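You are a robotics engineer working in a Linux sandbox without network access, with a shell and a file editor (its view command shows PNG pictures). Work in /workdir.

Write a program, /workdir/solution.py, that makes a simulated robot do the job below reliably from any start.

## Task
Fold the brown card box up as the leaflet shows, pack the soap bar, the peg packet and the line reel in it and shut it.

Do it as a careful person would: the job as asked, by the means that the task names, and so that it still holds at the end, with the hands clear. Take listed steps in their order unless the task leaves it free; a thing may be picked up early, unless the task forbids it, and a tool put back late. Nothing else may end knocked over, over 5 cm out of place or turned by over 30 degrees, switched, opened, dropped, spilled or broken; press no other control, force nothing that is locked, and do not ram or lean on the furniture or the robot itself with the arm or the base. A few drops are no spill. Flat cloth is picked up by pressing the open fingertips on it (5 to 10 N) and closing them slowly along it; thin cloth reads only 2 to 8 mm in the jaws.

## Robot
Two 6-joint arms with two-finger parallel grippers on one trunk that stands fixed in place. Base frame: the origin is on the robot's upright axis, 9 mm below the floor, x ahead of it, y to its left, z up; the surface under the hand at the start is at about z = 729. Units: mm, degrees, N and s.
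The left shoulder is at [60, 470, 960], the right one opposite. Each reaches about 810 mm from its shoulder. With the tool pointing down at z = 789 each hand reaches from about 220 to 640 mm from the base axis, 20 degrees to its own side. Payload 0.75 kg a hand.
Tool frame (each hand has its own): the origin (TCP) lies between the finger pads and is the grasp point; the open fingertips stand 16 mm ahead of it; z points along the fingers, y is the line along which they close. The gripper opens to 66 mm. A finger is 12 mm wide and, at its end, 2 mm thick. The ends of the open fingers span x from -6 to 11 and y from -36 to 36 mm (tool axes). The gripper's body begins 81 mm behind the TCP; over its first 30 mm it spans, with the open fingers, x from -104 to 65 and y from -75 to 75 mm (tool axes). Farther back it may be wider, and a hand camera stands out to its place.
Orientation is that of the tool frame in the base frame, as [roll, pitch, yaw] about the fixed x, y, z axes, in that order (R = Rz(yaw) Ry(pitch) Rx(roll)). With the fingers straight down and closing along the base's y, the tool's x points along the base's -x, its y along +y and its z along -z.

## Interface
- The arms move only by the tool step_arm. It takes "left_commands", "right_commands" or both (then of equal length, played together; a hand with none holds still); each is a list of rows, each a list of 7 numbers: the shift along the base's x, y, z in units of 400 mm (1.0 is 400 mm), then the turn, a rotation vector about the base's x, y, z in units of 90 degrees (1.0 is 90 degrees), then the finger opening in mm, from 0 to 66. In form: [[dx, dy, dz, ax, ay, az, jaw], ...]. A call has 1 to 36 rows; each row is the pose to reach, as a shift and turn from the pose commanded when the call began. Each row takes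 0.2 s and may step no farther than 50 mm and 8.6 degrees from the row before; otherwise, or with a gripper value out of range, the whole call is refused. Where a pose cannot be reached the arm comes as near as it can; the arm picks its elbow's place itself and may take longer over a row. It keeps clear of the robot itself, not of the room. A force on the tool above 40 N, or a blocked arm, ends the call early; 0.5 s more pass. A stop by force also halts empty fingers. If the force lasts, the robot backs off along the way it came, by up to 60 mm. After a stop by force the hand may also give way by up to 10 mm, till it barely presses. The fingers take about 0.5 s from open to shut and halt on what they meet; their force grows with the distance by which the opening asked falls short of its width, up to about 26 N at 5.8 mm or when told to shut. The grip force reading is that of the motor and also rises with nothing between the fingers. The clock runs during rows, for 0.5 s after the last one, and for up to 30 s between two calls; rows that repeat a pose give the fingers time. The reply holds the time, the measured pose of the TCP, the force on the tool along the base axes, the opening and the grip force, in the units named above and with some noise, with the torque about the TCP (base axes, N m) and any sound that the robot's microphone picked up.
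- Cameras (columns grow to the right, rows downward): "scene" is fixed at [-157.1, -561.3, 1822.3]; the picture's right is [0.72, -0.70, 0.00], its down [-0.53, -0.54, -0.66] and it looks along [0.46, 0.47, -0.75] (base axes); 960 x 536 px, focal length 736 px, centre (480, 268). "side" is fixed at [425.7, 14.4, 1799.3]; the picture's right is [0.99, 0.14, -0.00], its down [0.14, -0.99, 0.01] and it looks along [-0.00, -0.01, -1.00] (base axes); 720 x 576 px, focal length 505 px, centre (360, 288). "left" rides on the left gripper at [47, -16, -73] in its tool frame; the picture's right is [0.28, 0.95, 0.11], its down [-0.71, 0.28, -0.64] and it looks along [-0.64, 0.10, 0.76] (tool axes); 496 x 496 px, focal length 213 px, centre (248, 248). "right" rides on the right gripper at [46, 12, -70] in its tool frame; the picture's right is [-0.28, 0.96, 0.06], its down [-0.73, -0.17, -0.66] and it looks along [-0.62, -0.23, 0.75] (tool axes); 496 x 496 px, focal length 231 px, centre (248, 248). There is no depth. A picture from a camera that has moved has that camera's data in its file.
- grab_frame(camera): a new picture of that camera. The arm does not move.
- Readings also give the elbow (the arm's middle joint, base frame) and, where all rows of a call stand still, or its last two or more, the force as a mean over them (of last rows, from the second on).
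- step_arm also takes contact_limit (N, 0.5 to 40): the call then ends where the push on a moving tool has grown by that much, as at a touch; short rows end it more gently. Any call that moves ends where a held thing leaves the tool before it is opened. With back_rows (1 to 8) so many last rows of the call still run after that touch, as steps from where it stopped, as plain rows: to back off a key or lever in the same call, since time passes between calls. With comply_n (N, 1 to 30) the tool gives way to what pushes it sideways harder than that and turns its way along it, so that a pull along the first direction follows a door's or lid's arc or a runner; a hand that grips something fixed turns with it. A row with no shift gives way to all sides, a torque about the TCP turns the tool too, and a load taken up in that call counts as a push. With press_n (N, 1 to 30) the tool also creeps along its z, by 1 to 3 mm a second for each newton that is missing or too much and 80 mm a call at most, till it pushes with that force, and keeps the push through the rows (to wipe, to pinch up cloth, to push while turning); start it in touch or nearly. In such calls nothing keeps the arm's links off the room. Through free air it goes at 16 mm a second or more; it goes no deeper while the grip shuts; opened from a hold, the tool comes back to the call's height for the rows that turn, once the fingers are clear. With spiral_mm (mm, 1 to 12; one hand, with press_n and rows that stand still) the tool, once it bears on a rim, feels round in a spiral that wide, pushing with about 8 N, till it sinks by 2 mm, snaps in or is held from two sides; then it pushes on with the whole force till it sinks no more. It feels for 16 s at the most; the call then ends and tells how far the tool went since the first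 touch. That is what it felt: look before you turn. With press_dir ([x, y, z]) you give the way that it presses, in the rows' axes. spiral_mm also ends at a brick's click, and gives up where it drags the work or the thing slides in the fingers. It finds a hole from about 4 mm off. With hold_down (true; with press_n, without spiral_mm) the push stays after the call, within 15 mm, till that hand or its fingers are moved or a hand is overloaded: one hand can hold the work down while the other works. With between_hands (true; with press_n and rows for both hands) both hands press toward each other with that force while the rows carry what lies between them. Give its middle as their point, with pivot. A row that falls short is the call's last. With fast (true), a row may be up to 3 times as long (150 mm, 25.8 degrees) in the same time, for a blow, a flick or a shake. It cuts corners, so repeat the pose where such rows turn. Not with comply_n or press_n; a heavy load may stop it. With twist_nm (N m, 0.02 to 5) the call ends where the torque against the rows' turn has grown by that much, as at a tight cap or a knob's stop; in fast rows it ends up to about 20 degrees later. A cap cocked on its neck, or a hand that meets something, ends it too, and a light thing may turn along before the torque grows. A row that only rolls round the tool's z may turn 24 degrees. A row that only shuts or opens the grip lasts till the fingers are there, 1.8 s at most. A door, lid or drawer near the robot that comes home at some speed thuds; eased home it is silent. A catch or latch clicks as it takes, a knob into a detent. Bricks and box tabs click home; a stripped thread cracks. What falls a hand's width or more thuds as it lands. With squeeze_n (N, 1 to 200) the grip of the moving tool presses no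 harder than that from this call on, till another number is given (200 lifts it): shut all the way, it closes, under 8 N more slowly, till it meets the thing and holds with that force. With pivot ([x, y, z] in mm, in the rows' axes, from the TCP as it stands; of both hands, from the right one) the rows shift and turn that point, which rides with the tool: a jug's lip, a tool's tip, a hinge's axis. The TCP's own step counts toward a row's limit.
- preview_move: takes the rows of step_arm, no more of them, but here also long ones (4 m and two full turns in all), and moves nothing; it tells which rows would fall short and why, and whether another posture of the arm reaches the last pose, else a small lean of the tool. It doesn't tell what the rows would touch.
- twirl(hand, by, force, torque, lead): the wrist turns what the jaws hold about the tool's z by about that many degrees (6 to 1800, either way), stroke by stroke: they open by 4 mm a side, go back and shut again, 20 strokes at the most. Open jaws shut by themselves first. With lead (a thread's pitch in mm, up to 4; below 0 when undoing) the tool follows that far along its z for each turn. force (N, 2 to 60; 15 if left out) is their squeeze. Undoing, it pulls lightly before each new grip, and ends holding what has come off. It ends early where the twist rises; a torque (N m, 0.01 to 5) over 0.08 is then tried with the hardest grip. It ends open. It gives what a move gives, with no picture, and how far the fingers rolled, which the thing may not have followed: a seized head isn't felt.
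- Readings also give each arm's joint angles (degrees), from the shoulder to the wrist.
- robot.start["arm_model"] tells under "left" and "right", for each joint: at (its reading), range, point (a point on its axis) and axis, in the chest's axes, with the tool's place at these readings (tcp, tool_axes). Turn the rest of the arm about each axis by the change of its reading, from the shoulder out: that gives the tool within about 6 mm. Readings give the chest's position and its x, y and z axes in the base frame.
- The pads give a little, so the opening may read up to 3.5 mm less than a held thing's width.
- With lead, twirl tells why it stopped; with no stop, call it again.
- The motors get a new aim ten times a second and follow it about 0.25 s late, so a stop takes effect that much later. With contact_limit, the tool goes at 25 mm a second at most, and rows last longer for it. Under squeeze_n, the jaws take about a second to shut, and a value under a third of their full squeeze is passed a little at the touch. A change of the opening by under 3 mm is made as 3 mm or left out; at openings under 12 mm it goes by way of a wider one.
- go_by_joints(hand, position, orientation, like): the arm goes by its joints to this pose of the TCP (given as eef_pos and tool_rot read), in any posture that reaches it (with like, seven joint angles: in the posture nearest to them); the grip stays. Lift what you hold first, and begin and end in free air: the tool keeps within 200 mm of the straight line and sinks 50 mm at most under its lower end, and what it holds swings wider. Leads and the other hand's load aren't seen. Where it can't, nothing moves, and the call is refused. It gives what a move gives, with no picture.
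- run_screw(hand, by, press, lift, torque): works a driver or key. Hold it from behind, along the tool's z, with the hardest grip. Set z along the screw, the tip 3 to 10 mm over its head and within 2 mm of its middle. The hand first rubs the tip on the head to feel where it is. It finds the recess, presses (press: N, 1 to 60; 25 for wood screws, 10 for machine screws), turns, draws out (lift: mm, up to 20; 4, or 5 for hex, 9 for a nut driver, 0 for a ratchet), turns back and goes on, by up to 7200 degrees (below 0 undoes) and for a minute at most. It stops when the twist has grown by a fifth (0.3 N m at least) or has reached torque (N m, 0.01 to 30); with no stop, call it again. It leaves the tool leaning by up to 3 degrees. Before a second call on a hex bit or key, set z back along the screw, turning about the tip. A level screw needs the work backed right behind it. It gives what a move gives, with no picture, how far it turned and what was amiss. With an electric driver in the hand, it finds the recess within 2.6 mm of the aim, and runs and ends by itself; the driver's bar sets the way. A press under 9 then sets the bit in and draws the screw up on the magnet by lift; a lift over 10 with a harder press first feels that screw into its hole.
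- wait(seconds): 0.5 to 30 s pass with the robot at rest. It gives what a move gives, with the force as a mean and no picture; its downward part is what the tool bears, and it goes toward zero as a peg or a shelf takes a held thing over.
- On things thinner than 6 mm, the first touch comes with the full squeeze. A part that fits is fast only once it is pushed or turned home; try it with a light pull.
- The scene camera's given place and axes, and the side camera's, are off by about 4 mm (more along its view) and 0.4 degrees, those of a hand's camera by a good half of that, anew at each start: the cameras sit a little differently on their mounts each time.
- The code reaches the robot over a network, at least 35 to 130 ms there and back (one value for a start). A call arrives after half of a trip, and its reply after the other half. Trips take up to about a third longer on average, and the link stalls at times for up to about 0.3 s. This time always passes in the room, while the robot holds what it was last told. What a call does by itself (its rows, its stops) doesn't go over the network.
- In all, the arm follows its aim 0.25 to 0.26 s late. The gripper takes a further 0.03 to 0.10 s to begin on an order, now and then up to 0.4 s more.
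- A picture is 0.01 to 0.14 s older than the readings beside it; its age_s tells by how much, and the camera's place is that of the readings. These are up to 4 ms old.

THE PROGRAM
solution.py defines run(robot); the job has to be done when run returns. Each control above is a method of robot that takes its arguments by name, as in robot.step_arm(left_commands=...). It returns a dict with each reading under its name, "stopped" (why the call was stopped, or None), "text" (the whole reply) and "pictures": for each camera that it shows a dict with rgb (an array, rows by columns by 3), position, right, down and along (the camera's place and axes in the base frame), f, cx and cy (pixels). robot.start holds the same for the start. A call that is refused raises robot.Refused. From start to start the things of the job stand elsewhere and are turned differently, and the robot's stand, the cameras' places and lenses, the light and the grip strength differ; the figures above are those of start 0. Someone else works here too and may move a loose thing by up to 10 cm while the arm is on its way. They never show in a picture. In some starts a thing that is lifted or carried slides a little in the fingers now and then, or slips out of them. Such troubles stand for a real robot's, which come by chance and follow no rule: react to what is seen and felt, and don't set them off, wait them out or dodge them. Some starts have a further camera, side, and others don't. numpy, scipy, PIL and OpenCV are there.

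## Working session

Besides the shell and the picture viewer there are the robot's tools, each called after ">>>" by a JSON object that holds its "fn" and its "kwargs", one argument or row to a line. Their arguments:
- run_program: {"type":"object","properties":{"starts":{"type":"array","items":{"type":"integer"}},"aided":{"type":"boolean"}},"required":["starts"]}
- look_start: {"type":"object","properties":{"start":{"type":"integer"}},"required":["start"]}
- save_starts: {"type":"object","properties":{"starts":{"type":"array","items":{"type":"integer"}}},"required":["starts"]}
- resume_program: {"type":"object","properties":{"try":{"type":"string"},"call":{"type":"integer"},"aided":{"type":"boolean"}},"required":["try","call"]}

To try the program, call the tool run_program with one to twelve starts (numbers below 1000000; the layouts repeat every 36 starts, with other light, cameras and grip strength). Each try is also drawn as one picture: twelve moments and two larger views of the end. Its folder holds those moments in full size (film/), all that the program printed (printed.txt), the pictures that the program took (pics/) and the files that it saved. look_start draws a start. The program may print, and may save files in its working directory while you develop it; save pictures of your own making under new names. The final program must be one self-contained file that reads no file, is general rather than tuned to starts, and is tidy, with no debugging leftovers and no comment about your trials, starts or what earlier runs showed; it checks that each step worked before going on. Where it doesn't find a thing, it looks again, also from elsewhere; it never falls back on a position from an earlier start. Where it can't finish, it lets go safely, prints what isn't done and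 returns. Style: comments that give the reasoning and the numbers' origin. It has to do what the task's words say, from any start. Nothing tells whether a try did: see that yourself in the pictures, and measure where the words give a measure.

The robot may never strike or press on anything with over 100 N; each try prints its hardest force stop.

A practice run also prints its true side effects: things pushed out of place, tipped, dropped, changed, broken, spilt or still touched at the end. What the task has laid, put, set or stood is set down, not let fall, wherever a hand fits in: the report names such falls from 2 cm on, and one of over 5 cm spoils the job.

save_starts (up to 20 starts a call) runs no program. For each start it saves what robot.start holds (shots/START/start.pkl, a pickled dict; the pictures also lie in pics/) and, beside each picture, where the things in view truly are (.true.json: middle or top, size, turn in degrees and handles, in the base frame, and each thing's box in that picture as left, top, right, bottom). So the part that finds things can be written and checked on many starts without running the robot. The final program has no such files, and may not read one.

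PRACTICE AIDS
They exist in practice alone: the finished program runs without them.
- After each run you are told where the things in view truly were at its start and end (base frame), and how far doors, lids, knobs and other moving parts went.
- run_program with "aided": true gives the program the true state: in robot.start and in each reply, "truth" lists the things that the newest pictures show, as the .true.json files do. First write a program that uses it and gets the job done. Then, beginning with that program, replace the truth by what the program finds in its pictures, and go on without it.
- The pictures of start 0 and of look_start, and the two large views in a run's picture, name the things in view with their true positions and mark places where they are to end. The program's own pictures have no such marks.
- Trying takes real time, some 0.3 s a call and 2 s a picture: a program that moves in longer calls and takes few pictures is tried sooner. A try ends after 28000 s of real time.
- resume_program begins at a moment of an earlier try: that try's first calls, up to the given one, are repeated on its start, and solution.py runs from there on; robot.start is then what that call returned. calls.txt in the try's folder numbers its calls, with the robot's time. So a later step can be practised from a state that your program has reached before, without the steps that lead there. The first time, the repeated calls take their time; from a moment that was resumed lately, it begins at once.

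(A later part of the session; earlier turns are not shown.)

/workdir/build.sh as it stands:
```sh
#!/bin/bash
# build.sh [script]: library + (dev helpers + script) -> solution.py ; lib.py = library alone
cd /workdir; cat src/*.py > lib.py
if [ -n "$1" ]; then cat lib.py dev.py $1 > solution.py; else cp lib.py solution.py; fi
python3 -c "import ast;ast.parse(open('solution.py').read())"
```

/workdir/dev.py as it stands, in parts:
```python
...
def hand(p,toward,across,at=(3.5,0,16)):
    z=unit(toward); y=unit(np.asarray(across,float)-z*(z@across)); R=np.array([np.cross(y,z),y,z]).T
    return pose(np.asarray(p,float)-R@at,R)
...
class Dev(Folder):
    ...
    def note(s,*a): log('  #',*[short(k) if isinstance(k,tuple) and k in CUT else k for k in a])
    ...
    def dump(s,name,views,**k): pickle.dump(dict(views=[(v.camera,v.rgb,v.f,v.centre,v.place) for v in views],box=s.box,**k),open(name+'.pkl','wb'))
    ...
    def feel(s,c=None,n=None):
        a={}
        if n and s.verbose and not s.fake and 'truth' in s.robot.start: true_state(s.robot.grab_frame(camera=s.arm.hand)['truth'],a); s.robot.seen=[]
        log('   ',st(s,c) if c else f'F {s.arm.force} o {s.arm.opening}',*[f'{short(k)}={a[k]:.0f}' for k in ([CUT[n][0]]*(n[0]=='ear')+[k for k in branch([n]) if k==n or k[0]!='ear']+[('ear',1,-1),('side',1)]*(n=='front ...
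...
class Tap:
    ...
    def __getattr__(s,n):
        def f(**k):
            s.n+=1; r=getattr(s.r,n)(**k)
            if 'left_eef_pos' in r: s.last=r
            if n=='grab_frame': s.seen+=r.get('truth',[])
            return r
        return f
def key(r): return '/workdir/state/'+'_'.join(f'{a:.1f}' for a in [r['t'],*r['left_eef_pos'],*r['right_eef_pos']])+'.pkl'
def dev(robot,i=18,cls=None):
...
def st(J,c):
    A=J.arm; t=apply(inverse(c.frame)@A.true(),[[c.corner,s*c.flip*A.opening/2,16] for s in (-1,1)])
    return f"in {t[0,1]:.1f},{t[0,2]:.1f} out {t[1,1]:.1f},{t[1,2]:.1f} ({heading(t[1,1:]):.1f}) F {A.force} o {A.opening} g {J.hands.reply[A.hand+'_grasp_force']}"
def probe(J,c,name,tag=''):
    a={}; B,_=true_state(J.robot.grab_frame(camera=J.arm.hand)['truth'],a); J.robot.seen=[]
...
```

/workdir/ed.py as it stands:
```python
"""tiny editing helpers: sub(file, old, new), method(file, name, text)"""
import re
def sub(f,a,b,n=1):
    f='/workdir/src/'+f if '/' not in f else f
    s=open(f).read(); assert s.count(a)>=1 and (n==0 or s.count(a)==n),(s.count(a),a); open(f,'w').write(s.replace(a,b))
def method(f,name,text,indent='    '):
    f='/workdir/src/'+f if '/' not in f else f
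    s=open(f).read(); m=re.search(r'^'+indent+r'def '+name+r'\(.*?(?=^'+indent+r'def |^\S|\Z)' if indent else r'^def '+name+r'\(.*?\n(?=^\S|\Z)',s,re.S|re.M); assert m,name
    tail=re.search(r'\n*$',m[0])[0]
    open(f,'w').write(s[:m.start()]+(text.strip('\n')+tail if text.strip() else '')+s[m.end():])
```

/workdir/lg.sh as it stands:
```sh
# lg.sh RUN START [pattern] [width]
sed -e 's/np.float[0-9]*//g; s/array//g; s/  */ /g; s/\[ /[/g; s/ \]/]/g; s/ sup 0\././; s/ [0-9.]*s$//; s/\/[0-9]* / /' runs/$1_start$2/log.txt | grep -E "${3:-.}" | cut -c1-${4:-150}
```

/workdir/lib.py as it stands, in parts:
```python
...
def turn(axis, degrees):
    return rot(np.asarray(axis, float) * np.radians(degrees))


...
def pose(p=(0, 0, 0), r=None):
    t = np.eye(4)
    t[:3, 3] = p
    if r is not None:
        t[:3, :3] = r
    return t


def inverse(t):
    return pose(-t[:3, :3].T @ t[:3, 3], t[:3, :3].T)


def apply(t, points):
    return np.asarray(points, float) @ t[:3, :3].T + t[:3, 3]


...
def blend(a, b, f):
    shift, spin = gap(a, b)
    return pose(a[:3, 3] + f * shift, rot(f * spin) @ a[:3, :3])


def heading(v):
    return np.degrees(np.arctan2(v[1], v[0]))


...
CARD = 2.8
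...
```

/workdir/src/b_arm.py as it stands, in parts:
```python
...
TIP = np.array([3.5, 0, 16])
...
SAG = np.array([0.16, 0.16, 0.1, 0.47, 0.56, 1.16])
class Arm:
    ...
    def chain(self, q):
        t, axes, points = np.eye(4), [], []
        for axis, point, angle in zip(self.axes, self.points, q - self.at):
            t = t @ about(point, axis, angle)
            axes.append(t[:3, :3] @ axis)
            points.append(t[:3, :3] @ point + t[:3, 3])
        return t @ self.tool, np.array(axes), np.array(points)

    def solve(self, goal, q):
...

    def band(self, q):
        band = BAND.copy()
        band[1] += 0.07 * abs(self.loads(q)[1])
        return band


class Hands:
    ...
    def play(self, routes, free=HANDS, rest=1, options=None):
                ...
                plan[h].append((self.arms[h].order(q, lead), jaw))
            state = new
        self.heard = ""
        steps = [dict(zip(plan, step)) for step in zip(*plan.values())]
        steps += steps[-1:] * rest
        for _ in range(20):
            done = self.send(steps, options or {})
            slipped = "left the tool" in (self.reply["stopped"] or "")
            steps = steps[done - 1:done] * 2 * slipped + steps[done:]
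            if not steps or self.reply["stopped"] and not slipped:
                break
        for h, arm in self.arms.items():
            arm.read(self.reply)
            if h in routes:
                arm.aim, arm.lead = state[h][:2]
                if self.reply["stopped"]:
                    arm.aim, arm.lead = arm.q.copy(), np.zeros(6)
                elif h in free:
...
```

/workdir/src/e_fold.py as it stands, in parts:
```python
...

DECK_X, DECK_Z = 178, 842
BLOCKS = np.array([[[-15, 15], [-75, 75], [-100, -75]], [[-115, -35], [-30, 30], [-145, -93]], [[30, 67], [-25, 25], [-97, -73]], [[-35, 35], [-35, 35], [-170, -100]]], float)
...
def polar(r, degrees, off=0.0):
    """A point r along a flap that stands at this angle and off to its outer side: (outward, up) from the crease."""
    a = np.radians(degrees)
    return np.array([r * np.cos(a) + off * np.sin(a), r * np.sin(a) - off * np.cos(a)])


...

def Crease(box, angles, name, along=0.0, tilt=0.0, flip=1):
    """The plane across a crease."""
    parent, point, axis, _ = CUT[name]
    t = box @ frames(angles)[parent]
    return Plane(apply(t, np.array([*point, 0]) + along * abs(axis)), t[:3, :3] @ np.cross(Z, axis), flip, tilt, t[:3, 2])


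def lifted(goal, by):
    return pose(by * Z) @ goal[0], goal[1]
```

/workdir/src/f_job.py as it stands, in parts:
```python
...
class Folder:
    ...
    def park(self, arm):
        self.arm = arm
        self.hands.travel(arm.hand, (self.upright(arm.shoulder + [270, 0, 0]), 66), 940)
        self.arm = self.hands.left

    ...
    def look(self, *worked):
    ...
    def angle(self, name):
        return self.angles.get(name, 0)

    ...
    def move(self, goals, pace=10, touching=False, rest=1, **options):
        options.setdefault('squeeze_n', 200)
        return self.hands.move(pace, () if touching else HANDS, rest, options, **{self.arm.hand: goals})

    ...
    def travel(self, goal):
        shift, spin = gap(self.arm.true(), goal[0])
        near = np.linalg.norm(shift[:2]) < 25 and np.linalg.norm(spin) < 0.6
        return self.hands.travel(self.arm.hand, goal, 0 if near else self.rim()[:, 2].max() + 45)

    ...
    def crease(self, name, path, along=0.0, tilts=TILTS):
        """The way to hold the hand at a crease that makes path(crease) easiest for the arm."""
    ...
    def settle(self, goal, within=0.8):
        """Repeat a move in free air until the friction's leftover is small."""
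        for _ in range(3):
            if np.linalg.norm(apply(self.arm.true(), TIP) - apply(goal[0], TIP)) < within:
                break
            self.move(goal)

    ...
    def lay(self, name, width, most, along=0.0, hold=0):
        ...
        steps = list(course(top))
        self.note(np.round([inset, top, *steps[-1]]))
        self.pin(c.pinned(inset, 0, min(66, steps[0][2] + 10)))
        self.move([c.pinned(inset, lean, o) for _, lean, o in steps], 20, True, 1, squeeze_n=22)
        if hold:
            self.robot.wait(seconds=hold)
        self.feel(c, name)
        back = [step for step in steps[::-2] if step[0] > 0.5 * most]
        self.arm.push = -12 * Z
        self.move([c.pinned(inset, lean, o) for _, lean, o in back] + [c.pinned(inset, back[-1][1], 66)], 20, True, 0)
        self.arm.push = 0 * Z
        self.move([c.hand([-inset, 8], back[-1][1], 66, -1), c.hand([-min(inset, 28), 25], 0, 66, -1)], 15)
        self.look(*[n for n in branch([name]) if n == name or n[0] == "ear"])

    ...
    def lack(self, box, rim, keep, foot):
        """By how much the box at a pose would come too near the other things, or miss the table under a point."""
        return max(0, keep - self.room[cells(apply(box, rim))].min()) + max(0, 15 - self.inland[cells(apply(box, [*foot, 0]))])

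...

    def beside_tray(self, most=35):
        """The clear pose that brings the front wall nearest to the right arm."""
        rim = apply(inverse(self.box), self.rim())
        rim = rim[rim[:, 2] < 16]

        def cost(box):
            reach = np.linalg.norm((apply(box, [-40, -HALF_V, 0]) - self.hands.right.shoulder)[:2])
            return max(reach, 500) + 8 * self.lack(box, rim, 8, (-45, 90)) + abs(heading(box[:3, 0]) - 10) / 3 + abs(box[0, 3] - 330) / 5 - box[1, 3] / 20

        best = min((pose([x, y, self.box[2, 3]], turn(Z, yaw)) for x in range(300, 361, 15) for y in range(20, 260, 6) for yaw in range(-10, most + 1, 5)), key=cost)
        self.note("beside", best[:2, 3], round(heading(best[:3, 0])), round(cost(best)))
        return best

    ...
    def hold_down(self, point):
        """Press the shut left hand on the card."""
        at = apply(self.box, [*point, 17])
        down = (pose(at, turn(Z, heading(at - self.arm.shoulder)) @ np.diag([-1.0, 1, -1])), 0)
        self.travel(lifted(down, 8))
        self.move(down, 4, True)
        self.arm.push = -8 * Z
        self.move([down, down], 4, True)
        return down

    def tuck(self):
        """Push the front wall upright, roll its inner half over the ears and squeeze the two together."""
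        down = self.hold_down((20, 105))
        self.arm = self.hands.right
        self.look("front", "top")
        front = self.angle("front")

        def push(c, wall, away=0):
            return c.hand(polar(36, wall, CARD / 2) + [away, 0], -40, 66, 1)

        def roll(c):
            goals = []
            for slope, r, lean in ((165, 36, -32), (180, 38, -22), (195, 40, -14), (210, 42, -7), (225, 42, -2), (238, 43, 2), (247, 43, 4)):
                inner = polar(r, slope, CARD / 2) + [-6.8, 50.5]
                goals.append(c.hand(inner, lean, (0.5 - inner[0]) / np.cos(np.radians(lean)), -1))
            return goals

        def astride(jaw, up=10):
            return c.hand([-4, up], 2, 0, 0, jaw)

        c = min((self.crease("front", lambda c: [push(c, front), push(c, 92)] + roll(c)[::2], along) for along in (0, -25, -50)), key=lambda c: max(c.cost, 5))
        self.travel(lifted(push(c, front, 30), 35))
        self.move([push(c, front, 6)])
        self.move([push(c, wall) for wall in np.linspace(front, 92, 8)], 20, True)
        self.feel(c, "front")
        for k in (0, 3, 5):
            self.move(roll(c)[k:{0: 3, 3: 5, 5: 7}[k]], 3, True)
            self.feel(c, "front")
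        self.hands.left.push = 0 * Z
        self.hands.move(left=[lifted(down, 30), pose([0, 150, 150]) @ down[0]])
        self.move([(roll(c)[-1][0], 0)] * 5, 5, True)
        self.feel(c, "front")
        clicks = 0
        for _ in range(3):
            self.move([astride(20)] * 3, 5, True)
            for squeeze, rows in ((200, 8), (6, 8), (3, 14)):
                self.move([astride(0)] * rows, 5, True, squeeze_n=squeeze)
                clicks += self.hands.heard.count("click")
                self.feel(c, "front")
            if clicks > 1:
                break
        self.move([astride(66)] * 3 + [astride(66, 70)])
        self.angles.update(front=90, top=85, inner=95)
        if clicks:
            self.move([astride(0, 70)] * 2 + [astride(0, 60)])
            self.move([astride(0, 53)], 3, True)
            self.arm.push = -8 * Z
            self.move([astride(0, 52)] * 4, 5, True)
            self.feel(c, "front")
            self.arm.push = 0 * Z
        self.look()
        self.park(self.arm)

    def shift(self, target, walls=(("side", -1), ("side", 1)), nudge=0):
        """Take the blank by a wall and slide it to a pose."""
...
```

```bash
cd /workdir && cat > /tmp/e.py <<'E'
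from ed import *
sub('e_fold.py','DECK_X, DECK_Z = 178, 842','DECK_X, DECK_Z = 186, 842')
sub('b_arm.py','''            steps = steps[done - 1:done] * 2 * slipped + steps[done:]
''','''            ramp = [{h: (blend(self.arms[h].command, t, f), jaw) for h, (t, jaw) in steps[done - 1].items()} for f in (0.2, 0.4, 0.6, 0.8, 1)]
            steps = ramp * slipped + steps[done:]
''')
sub('b_arm.py','''    def band(self, q):''','''    def insist(self, most):
        """Add to the push most of the force that the fingertip's lag tells of; tell the lag."""
        t, axes, points = self.chain(self.q)
        levers = np.cross(axes, apply(t, TIP) - points)
        give = levers.T @ (np.radians(1.45 * SAG)[:, None] * levers) / 1000
        lag = apply(self.chain(self.aim)[0], TIP) - apply(t, TIP)
        self.push = self.push + 0.7 * np.linalg.solve(give + 0.2 * np.eye(3), lag)
        self.push *= min(1, most / (np.linalg.norm(self.push) + 1e-9))
        return np.linalg.norm(lag)

    def band(self, q):''')
sub('e_fold.py','''def Crease(''','''def erecting(c, wall, away=0):
    """The outer fingertip against the front wall, the inner one over the inner wall."""
    return c.hand(polar(38, wall, CARD / 2) + [away, 0], -40, 66, 1)


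def rolling(c):
    """The outer fingertip keeps the front wall upright while the inner one turns the inner wall down."""
    goals = []
    for slope, r, lean in ((160, 32, -34), (175, 32, -26), (188, 34, -19), (200, 37, -13), (212, 40, -8), (224, 42, -4), (236, 43, -1), (246, 44, 1)):
        inner = polar(r, slope, CARD / 2) + [-6, 50.5]
        goals.append(c.hand(inner, lean, (1.5 - inner[0]) / np.cos(np.radians(lean)), -1))
    return goals


def Crease(''')
method('f_job.py','beside_tray','''
    def beside_tray(self):
        """The clear pose at which the right arm works best at the front wall."""
        rim = apply(inverse(self.box), self.rim())
        rim = rim[rim[:, 2] < 16]

        def nearest(x, yaw):
            return min((pose([x, y, self.box[2, 3]], turn(Z, yaw)) for y in range(60, 260, 4)), key=lambda box: self.lack(box, rim, 8, (-45, 90)) + box[1, 3] / 20)

        def cost(box):
            ways = [Crease(box, {}, "front", -35, tilt, -1) for tilt in (0, 18)]
            strain = min(self.hands.right.strain([erecting(c, 50)] + rolling(c)[1::3], box[2, 3]) for c in ways)
            return strain + self.lack(box, rim, 8, (-45, 90)) + abs(heading(box[:3, 0]) - 5) / 10 + abs(box[0, 3] - 345) / 20

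        best = min((nearest(x, yaw) for x in range(300, 361, 15) for yaw in range(-5, 36, 5)), key=cost)
        self.note("beside", best[:2, 3], round(heading(best[:3, 0])), round(cost(best)))
        return best
''')
sub('f_job.py','''        self.arm.push = -8 * Z
        self.move([down, down], 4, True)
        return down''','''        self.arm.push = -12 * Z
        self.move([down, down], 4, True)
        return down''')
method('f_job.py','tuck','''
    def tuck(self):
        """Push the front wall upright, roll its inner half over the ears and squeeze the two together."""
        down = self.hold_down((20, 105))
        self.arm = self.hands.right
        self.look("front")
        front = self.angle("front")

        def astride(jaw, up=10):
            return c.hand([-4, up], 1, 0, 0, jaw)

        c = min((self.crease("front", lambda c: [erecting(c, front), erecting(c, 88)] + rolling(c)[1::2], along) for along in (0, -20, -40)), key=lambda c: max(c.cost, 5))
        self.travel(lifted(erecting(c, front, 30), 35))
        self.move([erecting(c, front, 6)])
        for wall in [*np.linspace(front + 8, 88, 4), 88, 88, 88]:
            self.move(erecting(c, wall), 6, True, 0)
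            lag = self.arm.insist(10)
            self.feel(c, "front")
            if lag < 1.5 and wall == 88:
                break
        for goal in rolling(c):
            self.move(goal, 4, True, 0)
            self.arm.insist(12)
            self.feel(c, "front")
        self.arm.push = 0 * Z
        self.move([(goal[0], 0)] * 3, 5, True)
        self.feel(c, "front")
        self.hands.left.push = 0 * Z
        self.hands.move(left=[lifted(down, 30), pose([0, 150, 150]) @ down[0]])
        self.feel(c, "front")
        clicks = 0
        for _ in range(3):
            self.move([astride(20)] * 3, 5, True)
            for squeeze, rows in ((200, 8), (6, 8), (3, 14)):
                self.move([astride(0)] * rows, 5, True, squeeze_n=squeeze)
                clicks += self.hands.heard.count("click")
                self.feel(c, "front")
            if clicks > 1:
                break
        self.move([astride(66)] * 3 + [astride(66, 70)])
        self.angles.update(front=90, top=85, inner=95)
        if clicks:
            self.move([astride(0, 70)] * 2 + [astride(0, 60)])
            self.move([astride(0, 53)], 3, True)
            self.arm.push = -8 * Z
            self.move([astride(0, 52)] * 4, 5, True)
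            self.feel(c, "front")
            self.arm.push = 0 * Z
        self.look()
        self.park(self.arm)
''')
sub('/workdir/dev.py',"F {A.force} o {A.opening} g {J.hands.reply[A.hand+'_grasp_force']}\"\ndef probe","P {A.push} F {A.force} o {A.opening} g {J.hands.reply[A.hand+'_grasp_force']}\"\ndef probe")
E
python3 /tmp/e.py 2>&1 || PYTHONPATH=. python3 /tmp/e.py; cat > x/t1.py <<'E'
def main(robot):
    J=dev(robot)
    J.shift(J.beside_tray()); J.tuck()
E
./build.sh x/t1.py
```

```text
(no output)
```

>>> {"fn": "resume_program", "kwargs": {
  "try": "103_start12",
  "call": 440,
  "aided": true
}}

```text
start 12: the program ran to its end; ended at 941 s after 80 calls; force stops 1, the hardest at 48 N; side effects: none; picture: runs/104_start12/film.png
truly, at the start (base frame, mm): brown card box middle [441.0, 279.0, 718.0], turned -12.0 degrees; soap bar middle [430.0, -14.0, 731.0], turned 132.0 degrees; brown card box inside top [442.0, 281.0, 720.0], turned -12.0 degrees; peg packet middle [413.0, -103.0, 731.0], turned 170.0 degrees; line reel middle [427.0, -182.0, 732.0], turned -142.0 degrees; small white tray middle [419.0, -96.0, 723.0], turned 173.0 degrees; brown card box left side middle [322.0, 305.0, 718.0], turned to 0.0 degrees (shut 90.0, open 0.0); brown card box inner wall middle [406.0, 111.0, 718.0], turned to -0.0 degrees (shut 90.0, open 0.0); brown card box left front ear middle [298.0, 192.0, 718.0], turned to -0.0 degrees (shut 90.0, open 0.0); brown card box front wall middle [417.0, 167.0, 718.0], turned to -0.0 degrees (shut 90.0, open 0.0); brown card box left back ear middle [346.0, 417.0, 718.0], turned to 0.0 degrees (shut 90.0, open 0.0); brown card box wall top middle [411.0, 139.0, 718.0], turned to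 -0.0 degrees (shut 90.0, open 0.0); brown card box back wall middle [465.0, 392.0, 718.0], turned to -0.0 degrees (shut 90.0, open 0.0); brown card box right side middle [561.0, 254.0, 718.0], turned to 0.0 degrees (shut 90.0, open 0.0); brown card box right front ear middle [537.0, 141.0, 718.0], turned to -0.0 degrees (shut 90.0, open 0.0); brown card box right back ear middle [584.0, 366.0, 718.0], turned to 0.0 degrees (shut 90.0, open 0.0)
truly, at the end (base frame, mm): brown card box middle [346.0, 156.0, 718.0], turned 24.0 degrees; soap bar middle [431.0, -19.0, 731.0], turned 132.0 degrees; brown card box inside top [345.0, 158.0, 720.0], turned 24.0 degrees; peg packet middle [415.0, -108.0, 731.0], turned 170.0 degrees; line reel middle [428.0, -187.0, 732.0], turned -142.0 degrees; brown card box right lid wing middle [355.0, 410.0, 718.0], turned to 0.1 degrees (shut 90.0, open 0.0); brown card box lid middle [254.0, 361.0, 718.0], turned to 0.0 degrees (shut 90.0, open 0.0); brown card box right back ear middle [373.0, 265.0, 745.0], turned to 84.1 degrees (shut 90.0, open 0.0); brown card box lid flap middle [211.0, 457.0, 718.0], turned to 0.1 degrees (shut 90.0, open 0.0); brown card box back wall middle [299.0, 261.0, 718.0], turned to -0.0 degrees (shut 90.0, open 0.0); brown card box left back ear middle [247.0, 208.0, 744.0], turned to 85.6 degrees (shut 90.0, open 0.0); brown card box left lid wing middle [150.0, 318.0, 718.0], turned to 0.1 degrees (shut 90.0, open 0.0); brown card box right side middle [435.0, 196.0, 744.0], turned to 86.7 degrees (shut 90.0, open 0.0); brown card box left side middle [257.0, 117.0, 744.0], turned to 89.0 degrees (shut 90.0, open 0.0); brown card box right front ear middle [445.0, 103.0, 745.0], turned to 84.3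 degrees (shut 90.0, open 0.0); brown card box inner wall middle [386.0, 66.0, 778.0], turned to 11.4 degrees (shut 90.0, open 0.0)
truly, parts that move: brown card box left side turns from 90 (shut) to 0 (open) degrees: 0 at the start, 0 to 149 on the way, 89 at the end; brown card box inner wall turns from 90 (shut) to 0 (open) degrees: -0 at the start, -1.8 to 27.1 on the way, 11.4 at the end; brown card box left front ear turns from 90 (shut) to 0 (open) degrees: -0 at the start, -31.7 to 146.1 on the way, 86.3 at the end; brown card box front wall turns from 90 (shut) to 0 (open) degrees: -0 at the start, -0.1 to 86.7 on the way, 49.3 at the end; brown card box left back ear turns from 90 (shut) to 0 (open) degrees: 0 at the start, -32.2 to 146.6 on the way, 85.6 at the end; brown card box wall top turns from 90 (shut) to 0 (open) degrees: -0 at the start, -0 to 133.1 on the way, 79.3 at the end; brown card box back wall turns from 90 (shut) to 0 (open) degrees: -0 at the start, -0.8 to 2.8 on the way, -0 at the end; brown card box right side turns from 90 (shut) to 0 (open) degrees: 0 at the start, 0 to 144.7 on the way, 86.7 at the end
```

```bash
cd /workdir; sh lg.sh 104 12 . 200
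```

```text
resumed 845.4_371.7_206.1_866.0_331.0_-478.2_961.1 [845.4 371.8 206.1 866.1 330.8 -478.3 961.2]
 # beside [345. 148.] 25 9
 # (('side', 1), 0, 0, 1) 0.0
447 t862 pose [345.1 151.5] 24.1 s+=87 | err 1.5.76
454 t871 front [345.2 151.6] 24.0 front=48 | err 2.0.73
 # crease front 58.9 (25, -1)
 # crease front 32.5 (18, -1)
 # crease front 11.4 (18, -1)
 in -27.4,67.9 out 23.4,25.7 (47.7) P [-0.1 -0.4 2.1] F [-0.1 -1.3 -4.] o 66.0 g 0.0 front=49 top=80 inner=1 e+-=84 s+=86 
 in -31.1,70.8 out 19.5,28.5 (55.6) P [-0.8 0.2 4.2] F [0.2 -3.3 -4.4] o 66.0 g 0.1 front=54 top=79 inner=1 e+-=84 s+=86 
 in -38.3,74.3 out 12.4,32.0 (68.9) P [-1.6 0.2 6.1] F [-2.7 -7.4 -1.] o 66.0 g 0.1 front=67 top=79 inner=1 e+-=86 s+=85 
 in -42.0,78.0 out 8.8,35.8 (76.2) P [-2.3 4. 5.7] F [-6. -16.3 0.1] o 66.0 g 0.2 front=72 top=76 inner=1 e+-=87 s+=85 
 in -42.7,79.1 out 8.0,36.9 (77.7) P [-3.3 6.8 5.4] F [-2.9 -17.2 1.8] o 66.0 g 0.8 front=73 top=75 inner=1 e+-=87 s+=85 
 in -43.1,79.6 out 7.8,37.2 (78.2) P [-3.8 8.1 4.5] F [-4.2 -19.2 1.7] o 66.2 g 0.6 front=73 top=75 inner=1 e+-=87 s+=85 
 in -43.2,79.6 out 7.7,37.2 (78.4) P [-4. 8.5 3.4] F [-3.8 -18.4 1.7] o 66.2 g 0.6 front=73 top=75 inner=1 e+-=87 s+=85 
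 in -33.8,68.3 out 14.8,35.7 (67.5) P [-3.9 11.3 0.9] F [-4.4 -24.4 3.] o 58.6 g 29.2 front=56 top=98 inner=3 e+-=84 s+=85 
 in -41.0,63.3 out 11.5,37.3 (72.9) P [-3.9 11.3 -1.4] F [-6.2 -25.5 4.5] o 58.6 g 29.3 front=64 top=98 inner=3 e+-=94 s+=85 
 in -46.1,54.0 out 8.8,34.4 (75.6) P [-5. 10.7 -2.3] F [-4.4 -25.2 3.] o 58.3 g 28.6 front=70 top=98 inner=4 e+-=104 s+=87 
 in -49.1,45.9 out 6.8,32.0 (78.0) P [-6.3 9.4 -3.] F [-4.8 -26.1 4.4] o 57.6 g 27.2 front=75 top=95 inner=9 e+-=110 s+=90 
 in -51.5,40.4 out 5.3,30.8 (80.3) P [-7.2 7.9 -4.8] F [-5.2 -26.9 16.8] o 57.6 g 26.3 front=79 top=92 inner=13 e+-=115 s+=92 
 in -51.3,36.0 out 5.5,30.2 (79.7) P [-7. 6.2 -7.6] F [-3.1 -21.4 20.1] o 57.1 g 31.4 front=79 top=92 inner=13 e+-=115 s+=92 
 in -49.6,25.2 out 5.0,22.6 (77.4) P [-7.5 3. -8.9] F [1.2 -10.3 17.2] o 54.7 g 31.8 front=79 top=93 inner=13 e+-=115 s+=92 
 in -49.0,24.0 out 5.2,22.7 (77.1) P [-6.3 -0.2 -10.2] F [1.6 -12.7 20.] o 54.2 g 30.5 front=80 top=87 inner=20 e+-=115 s+=92 
 in -48.8,23.4 out 5.2,22.6 (77.1) P [0. 0. 0.] F [-4.1 -9.2 12.9] o 54.0 g 29.4 front=80 top=83 inner=25 e+-=114 s+=92 
 in -48.6,23.3 out 5.4,22.7 (76.6) P [0. 0. 0.] F [-4.1 -7.8 11.5] o 54.0 g 30.5 front=80 top=82 inner=26 e+-=113 s+=92 
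 in -40.5,23.5 out 13.5,22.8 (59.3) P [0. 0. 0.] F [5.2 17.4 2.8] o 54.0 g 29.8 front=79 top=82 inner=27 e+-=112 s+=92 
 in -40.5,23.4 out 13.7,22.7 (58.9) P [0. 0. 0.] F [4. 15.7 3.6] o 54.2 g 8.2 front=79 top=83 inner=26 e+-=111 s+=92 
 in -40.6,23.5 out 14.1,22.8 (58.3) P [0. 0. 0.] F [3.9 15.6 3.8] o 54.7 g 3.9 front=79 top=84 inner=25 e+-=110 s+=92 
 in -39.9,23.0 out 14.1,22.4 (57.8) P [0. 0. 0.] F [3.5 15.2 4.] o 54.0 g 30.8 front=79 top=84 inner=26 e+-=109 s+=92 
 in -39.9,23.0 out 14.6,22.4 (56.9) P [0. 0. 0.] F [4.1 15.9 3.] o 54.5 g 7.9 front=79 top=84 inner=26 e+-=108 s+=92 
 in -39.0,23.0 out 15.7,22.6 (55.3) P [0. 0. 0.] F [-2. -1.4 3.2] o 54.7 g 4.6 front=78 top=85 inner=24 e+-=108 s+=92 
 in -38.5,23.1 out 15.4,22.6 (55.6) P [0. 0. 0.] F [3.8 14.7 4.1] o 54.0 g 31.1 front=78 top=85 inner=25 e+-=107 s+=92 
 in -38.7,23.1 out 15.8,22.7 (55.1) P [0. 0. 0.] F [1.2 5. 1.2] o 54.5 g 7.9 front=78 top=85 inner=24 e+-=107 s+=92 
 in -38.7,23.0 out 16.0,22.6 (54.7) P [0. 0. 0.] F [3.1 12.6 4.2] o 54.7 g 4.0 front=78 top=86 inner=23 e+-=107 s+=92 
516 t936 pose [344.6 157.8] 24.5 inner=11 top=79 front=49 | err 1.8 inner+85 top+7 front+40.59 0.1s BAD
```

```bash
cd /workdir; cat > /tmp/e.py <<'E'
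from ed import *
sub('e_fold.py','polar(38, wall, CARD / 2) + [away, 0], -40','polar(np.interp(wall, [72, 88], [47, 39]), wall, CARD / 2) + [away, 0], -40')
sub('f_job.py','''        self.move([erecting(c, front, 6)])
''','''        self.move(erecting(c, front, 6))
        self.settle(erecting(c, front, 6), 1.5)
''')
sub('f_job.py','self.arm.insist(10)','self.arm.insist(7)')
E
PYTHONPATH=. python3 /tmp/e.py; ./build.sh x/t1.py
```

```text
(no output)
```

>>> {"fn": "resume_program", "kwargs": {
  "try": "103_start12",
  "call": 440,
  "aided": true
}}

```text
start 12: the program ran to its end; ended at 951 s after 85 calls; force stops 0; side effects: none; picture: runs/105_start12/film.png
truly, at the start (base frame, mm): brown card box middle [441.0, 279.0, 718.0], turned -12.0 degrees; soap bar middle [430.0, -14.0, 731.0], turned 132.0 degrees; brown card box inside top [442.0, 281.0, 720.0], turned -12.0 degrees; peg packet middle [413.0, -103.0, 731.0], turned 170.0 degrees; line reel middle [427.0, -182.0, 732.0], turned -142.0 degrees; small white tray middle [419.0, -96.0, 723.0], turned 173.0 degrees; brown card box left side middle [322.0, 305.0, 718.0], turned to 0.0 degrees (shut 90.0, open 0.0); brown card box inner wall middle [406.0, 111.0, 718.0], turned to -0.0 degrees (shut 90.0, open 0.0); brown card box left front ear middle [298.0, 192.0, 718.0], turned to -0.0 degrees (shut 90.0, open 0.0); brown card box front wall middle [417.0, 167.0, 718.0], turned to -0.0 degrees (shut 90.0, open 0.0); brown card box left back ear middle [346.0, 417.0, 718.0], turned to 0.0 degrees (shut 90.0, open 0.0); brown card box wall top middle [411.0, 139.0, 718.0], turned to -0.0 degrees (shut 90.0, open 0.0); brown card box back wall middle [465.0, 392.0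, 718.0], turned to -0.0 degrees (shut 90.0, open 0.0); brown card box right side middle [561.0, 254.0, 718.0], turned to 0.0 degrees (shut 90.0, open 0.0); brown card box right front ear middle [537.0, 141.0, 718.0], turned to -0.0 degrees (shut 90.0, open 0.0); brown card box right back ear middle [584.0, 366.0, 718.0], turned to 0.0 degrees (shut 90.0, open 0.0)
truly, at the end (base frame, mm): brown card box middle [352.0, 151.0, 718.0], turned 25.0 degrees; soap bar middle [432.0, -19.0, 731.0], turned 132.0 degrees; brown card box inside top [351.0, 153.0, 720.0], turned 25.0 degrees; peg packet middle [415.0, -108.0, 731.0], turned 170.0 degrees; line reel middle [428.0, -187.0, 732.0], turned -142.0 degrees; brown card box right lid wing middle [356.0, 405.0, 718.0], turned to 0.1 degrees (shut 90.0, open 0.0); brown card box lid middle [256.0, 354.0, 718.0], turned to 0.0 degrees (shut 90.0, open 0.0); brown card box right back ear middle [376.0, 260.0, 745.0], turned to 84.4 degrees (shut 90.0, open 0.0); brown card box lid flap middle [212.0, 449.0, 718.0], turned to 0.1 degrees (shut 90.0, open 0.0); brown card box back wall middle [303.0, 255.0, 718.0], turned to -0.0 degrees (shut 90.0, open 0.0); brown card box left back ear middle [252.0, 202.0, 744.0], turned to 85.6 degrees (shut 90.0, open 0.0); brown card box left lid wing middle [154.0, 310.0, 718.0], turned to 0.1 degrees (shut 90.0, open 0.0); brown card box right side middle [440.0, 192.0, 744.0], turned to 88.3 degrees (shut 90.0, open 0.0); brown card box left side middle [264.0, 110.0, 744.0], turned to 89.1 degrees (shut 90.0, open 0.0); brown card box right front ear middle [450.0, 101.0, 745.0], turned to 86.2 degrees (shut 90.0, open 0.0); brown card box inner wall middle [390.0, 69.0, 770.0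], turned to 41.3 degrees (shut 90.0, open 0.0)
truly, parts that move: brown card box left side turns from 90 (shut) to 0 (open) degrees: 0 at the start, 0 to 90.6 on the way, 89.1 at the end; brown card box inner wall turns from 90 (shut) to 0 (open) degrees: -0 at the start, -0 to 75.8 on the way, 41.3 at the end; brown card box left front ear turns from 90 (shut) to 0 (open) degrees: -0 at the start, -0 to 94.3 on the way, 86.8 at the end; brown card box front wall turns from 90 (shut) to 0 (open) degrees: -0 at the start, -0 to 90.6 on the way, 53.8 at the end; brown card box left back ear turns from 90 (shut) to 0 (open) degrees: 0 at the start, 0 to 85.7 on the way, 85.6 at the end; brown card box wall top turns from 90 (shut) to 0 (open) degrees: -0 at the start, -0 to 99 on the way, 73.5 at the end; brown card box back wall turns from 90 (shut) to 0 (open) degrees: -0 at the start, -0 to 4 on the way, -0 at the end; brown card box right side turns from 90 (shut) to 0 (open) degrees: 0 at the start, 0 to 91.6 on the way, 88.3 at the end
```

```bash
cd /workdir; sh lg.sh 105 12 . 200
```

```text
resumed 845.4_371.7_206.1_866.0_331.0_-478.2_961.1 [845.4 371.8 206.1 866.1 330.8 -478.3 961.2]
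 # beside [345. 148.] 25 9
 # (('side', 1), 0, 0, 1) 0.0
447 t862 pose [344.1 151.4] 24.1 s+=87 | err 1.4.76
454 t871 front [344.1 151.5] 24.1 front=48 | err 1.7.73
 # crease front 58.8 (25, -1)
 # crease front 32.4 (18, -1)
 # crease front 11.4 (18, -1)
 in -22.1,79.6 out 28.5,37.3 (52.6) P [0.9 2.3 -0.6] F [-3.9 -8. 1.8] o 66.0 g 0.1 front=52 top=79 inner=2 e+-=84 s+=86 
 in -29.2,84.0 out 21.4,41.6 (62.8) P [1.3 4.3 -1.] F [-3.2 -6.7 -0.9] o 66.0 g 0.1 front=61 top=79 inner=2 e+-=85 s+=85 
 in -39.6,91.4 out 10.8,48.8 (77.5) P [1.7 5.8 -3.6] F [-4.3 -10.7 3.7] o 66.0 g 0.2 front=74 top=79 inner=2 e+-=87 s+=85 
 in -43.7,75.0 out 7.3,33.1 (77.6) P [0.7 6.6 -1.5] F [-3.7 -11.6 4.3] o 66.0 g 0.2 front=79 top=79 inner=2 e+-=88 s+=84 
 in -45.4,75.8 out 5.4,33.6 (80.9) P [-0.4 6.1 0.8] F [0.9 -6.1 -0.2] o 66.0 g 0.1 front=81 top=77 inner=2 e+-=90 s+=84 
 in -45.7,75.6 out 5.3,33.7 (81.1) P [-1.4 5.3 3.2] F [-1.6 -6.8 -1.4] o 66.0 g 0.1 front=81 top=77 inner=2 e+-=90 s+=84 
 in -46.3,76.2 out 4.7,34.3 (82.3) P [-2.4 3.9 5.3] F [-0.4 -6.6 -3.2] o 66.0 g 0.0 front=82 top=77 inner=2 e+-=91 s+=84 
 in -38.0,64.5 out -0.8,39.0 (91.1) P [-2.1 2.6 5.2] F [0.2 -5.5 -0.9] o 45.1 g 1.6 front=90 top=75 inner=2 e+-=101 s+=86 
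 in -42.6,68.4 out -2.5,47.8 (93.0) P [-0.3 3.9 0.] F [-6.3 -11.7 0.] o 45.1 g 1.2 front=91 top=78 inner=2 e+-=101 s+=86 
 in -43.5,60.9 out -1.1,45.3 (91.4) P [0.9 5.6 -5.2] F [-5.2 -16.1 2.2] o 45.1 g 0.8 front=91 top=82 inner=3 e+-=102 s+=88 
 in -43.7,40.0 out 0.1,29.5 (89.7) P [0.1 3.7 -4.4] F [-3.8 -14.6 7.9] o 45.1 g 0.6 front=91 top=97 inner=10 e+-=97 s+=92 
 in -42.2,35.0 out 0.0,28.6 (89.9) P [-0.1 3.4 -5.6] F [-5.5 -15.8 10.1] o 42.7 g 1.9 front=91 top=97 inner=19 e+-=96 s+=92 
 in -37.5,19.5 out 0.6,16.7 (87.8) P [-0.1 2.6 -4.2] F [-3.9 -12.5 7.4] o 38.2 g 2.0 front=91 top=99 inner=39 e+-=93 s+=92 
 MOVE 897.5 stopped in row 2 (right hand): the held thing left the tool; the commanded pose [] 2 (([335., 76., 754.]), ([0.3, 0.1, -0.9]), [67.6, 58.4, 0.0, 56.8, -18.1, 51.9, 53.5])
 in -32.0,15.3 out 0.4,14.9 (88.6) P [0.2 2.3 -4.1] F [-4.1 -14.6 2.3] o 32.4 g 4.2 front=90 top=99 inner=49 e+-=91 s+=92 
 MOVE 900.7 stopped in row 2 (right hand): the held thing left the tool; the commanded pose [] 2 (([337., 74., 750.]), ([0.3, 0.1, -0.9]), [67.9, 58.7, 0.0, 55.4, -19.5, 53.6, 54.3])
 in -28.1,18.3 out -1.7,18.5 (95.2) P [0.6 2.3 -6.7] F [-5. -13.6 2.2] o 26.4 g 4.0 front=90 top=99 inner=56 e+-=90 s+=92 
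 in -25.5,20.2 out -3.4,20.4 (99.4) P [0. 0. 0.] F [-5.5 -16.8 2.7] o 22.1 g 28.8 front=89 top=96 inner=63 e+-=90 s+=91 
 in -25.7,20.6 out -4.1,20.7 (101.1) P [0. 0. 0.] F [-0.6 -2.5 1.5] o 21.6 g 28.0 front=89 top=95 inner=65 e+-=90 s+=91 
 in -19.4,24.9 out 1.7,24.9 (86.1) P [0. 0. 0.] F [6.8 17.2 -4.8] o 21.1 g 30.0 front=89 top=93 inner=68 e+-=90 s+=91 
 in -19.6,24.8 out 2.0,24.8 (85.3) P [0. 0. 0.] F [1.3 3.4 -4.5] o 21.6 g 8.3 front=89 top=93 inner=68 e+-=90 s+=91 
 in -19.4,25.0 out 2.4,25.0 (84.5) P [0. 0. 0.] F [0.4 1.5 -4.5] o 21.8 g 3.9 front=89 top=93 inner=67 e+-=90 s+=91 
 in -17.7,25.3 out 2.7,25.4 (83.9) P [0. 0. 0.] F [0.8 1.8 -3.4] o 20.4 g 29.0 front=89 top=92 inner=70 e+-=90 s+=91 
 in -18.9,25.5 out 2.2,25.6 (85.2) P [0. 0. 0.] F [1.4 3.9 -4.2] o 21.1 g 9.0 front=89 top=91 inner=70 e+-=90 s+=91 
 in -18.8,25.4 out 2.6,25.5 (84.1) P [0. 0. 0.] F [0.3 1.1 -4.5] o 21.4 g 4.3 front=89 top=92 inner=70 e+-=90 s+=91 
 in -18.2,25.3 out 1.0,25.3 (87.8) P [0. 0. 0.] F [1.5 3.6 -4.1] o 19.2 g 26.6 front=89 top=88 inner=76 e+-=90 s+=91 
 in -18.2,25.2 out 1.5,25.2 (86.6) P [0. 0. 0.] F [0.3 1.2 -4.5] o 19.7 g 7.8 front=89 top=88 inner=76 e+-=90 s+=91 
 in -18.3,25.5 out 1.9,25.6 (85.8) P [0. 0. 0.] F [6.4 15.3 -4.7] o 20.2 g 3.9 front=89 top=88 inner=76 e+-=90 s+=91 
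521 t943 pose [350.5 152.6] 25.6 inner=41 top=74 front=54 | err 2.6 inner+52 top+10 e---3 front+37 e+--3.56 2.7s BAD
```

```bash
cd /workdir && grep -rhoE "left the tool[^\[]{20,300}" runs/*/log.txt runs/*/printed.txt 2>/dev/null | sort | uniq -c | sort -rn | head -5; grep -rhoE "stopped in row[^\[]{60,300}" runs/0[0-6]*/log.txt runs/0[0-6]*/printed.txt 2>/dev/null | sed 's/[0-9]\+/N/g' | sort | uniq -c | sort -rn | head -5
```

```text
     13 left the tool; the commanded pose  
     10 left the tool; the commanded pose is now the measured one 
      8 left the tool; the commanded pose i 
     18 stopped in row N (left hand): the force on the tool passed its limit at N N (the readings are from after the stop); the commanded pose is now the measured one 
      8 stopped in row N (left hand): the held thing left the tool; the commanded pose is now the measured one 
      3 stopped in row N (right hand): the force on the tool passed its limit at N N (the readings are from after the stop) (hand on the other arm); the commanded pose is now the measured one 
      2 stopped in row N (left hand): the arm was blocked; the commanded pose is now the measured one 
      1 stopped in row N (right hand): the force on the tool passed its limit at N N (the readings are from after the stop); the commanded pose is now the measured one 
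```

```bash
cd /workdir; cat > /tmp/e.py <<'E'
from ed import *
sub('/workdir/dev.py',"""            if 'left_eef_pos' in r: s.last=r
""","""            if 'left_eef_pos' in r: s.last=r
            if n=='step_arm' and s.J and type(s.r).__name__!='Fake':
                with open('rec.pkl','ab') as o: pickle.dump((s.n,{h:(a.command,a.push) for h,a in s.J.hands.arms.items()},k,{a:b for a,b in r.items() if a not in ('truth','pictures')}),o)
""")
E
PYTHONPATH=. python3 /tmp/e.py; ./build.sh x/t1.py
```

```text
(no output)
```

>>> {"fn": "resume_program", "kwargs": {
  "try": "103_start12",
  "call": 440,
  "aided": true
}}

```text
start 12: the program ran to its end; ended at 953 s after 86 calls; force stops 0; side effects: none; picture: runs/106_start12/film.png
truly, at the start (base frame, mm): brown card box middle [441.0, 279.0, 718.0], turned -12.0 degrees; soap bar middle [430.0, -14.0, 731.0], turned 132.0 degrees; brown card box inside top [442.0, 281.0, 720.0], turned -12.0 degrees; peg packet middle [413.0, -103.0, 731.0], turned 170.0 degrees; line reel middle [427.0, -182.0, 732.0], turned -142.0 degrees; small white tray middle [419.0, -96.0, 723.0], turned 173.0 degrees; brown card box left side middle [322.0, 305.0, 718.0], turned to 0.0 degrees (shut 90.0, open 0.0); brown card box inner wall middle [406.0, 111.0, 718.0], turned to -0.0 degrees (shut 90.0, open 0.0); brown card box left front ear middle [298.0, 192.0, 718.0], turned to -0.0 degrees (shut 90.0, open 0.0); brown card box front wall middle [417.0, 167.0, 718.0], turned to -0.0 degrees (shut 90.0, open 0.0); brown card box left back ear middle [346.0, 417.0, 718.0], turned to 0.0 degrees (shut 90.0, open 0.0); brown card box wall top middle [411.0, 139.0, 718.0], turned to -0.0 degrees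 (shut 90.0, open 0.0); brown card box back wall middle [465.0, 392.0, 718.0], turned to -0.0 degrees (shut 90.0, open 0.0); brown card box right side middle [561.0, 254.0, 718.0], turned to 0.0 degrees (shut 90.0, open 0.0); brown card box right front ear middle [537.0, 141.0, 718.0], turned to -0.0 degrees (shut 90.0, open 0.0); brown card box right back ear middle [584.0, 366.0, 718.0], turned to 0.0 degrees (shut 90.0, open 0.0)
truly, at the end (base frame, mm): brown card box middle [351.0, 154.0, 718.0], turned 25.0 degrees; soap bar middle [432.0, -19.0, 731.0], turned 132.0 degrees; brown card box inside top [350.0, 155.0, 720.0], turned 25.0 degrees; peg packet middle [415.0, -108.0, 731.0], turned 170.0 degrees; line reel middle [428.0, -187.0, 732.0], turned -142.0 degrees; brown card box right lid wing middle [354.0, 407.0, 718.0], turned to 0.1 degrees (shut 90.0, open 0.0); brown card box lid middle [255.0, 356.0, 718.0], turned to 0.0 degrees (shut 90.0, open 0.0); brown card box right back ear middle [375.0, 263.0, 745.0], turned to 84.4 degrees (shut 90.0, open 0.0); brown card box lid flap middle [210.0, 451.0, 718.0], turned to 0.1 degrees (shut 90.0, open 0.0); brown card box back wall middle [302.0, 257.0, 718.0], turned to -0.0 degrees (shut 90.0, open 0.0); brown card box left back ear middle [251.0, 204.0, 744.0], turned to 85.5 degrees (shut 90.0, open 0.0); brown card box left lid wing middle [152.0, 311.0, 718.0], turned to 0.1 degrees (shut 90.0, open 0.0); brown card box right side middle [439.0, 195.0, 744.0], turned to 87.6 degrees (shut 90.0, open 0.0); brown card box left side middle [263.0, 112.0, 744.0], turned to 89.1 degrees (shut 90.0, open 0.0); brown card box right front ear middle [450.0, 103.0, 745.0], turned to 85.6 degrees (shut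 90.0, open 0.0); brown card box inner wall middle [390.0, 71.0, 770.0], turned to 37.2 degrees (shut 90.0, open 0.0)
truly, parts that move: brown card box left side turns from 90 (shut) to 0 (open) degrees: 0 at the start, 0 to 90.5 on the way, 89.1 at the end; brown card box inner wall turns from 90 (shut) to 0 (open) degrees: -0 at the start, -0 to 66.9 on the way, 37.2 at the end; brown card box left front ear turns from 90 (shut) to 0 (open) degrees: -0 at the start, -0 to 93.6 on the way, 86.7 at the end; brown card box front wall turns from 90 (shut) to 0 (open) degrees: -0 at the start, -0 to 90.6 on the way, 52.4 at the end; brown card box left back ear turns from 90 (shut) to 0 (open) degrees: 0 at the start, 0 to 85.7 on the way, 85.5 at the end; brown card box wall top turns from 90 (shut) to 0 (open) degrees: -0 at the start, -0 to 99 on the way, 76.4 at the end; brown card box back wall turns from 90 (shut) to 0 (open) degrees: -0 at the start, -0.1 to 3.9 on the way, -0 at the end; brown card box right side turns from 90 (shut) to 0 (open) degrees: 0 at the start, 0 to 91.5 on the way, 87.6 at the end
```

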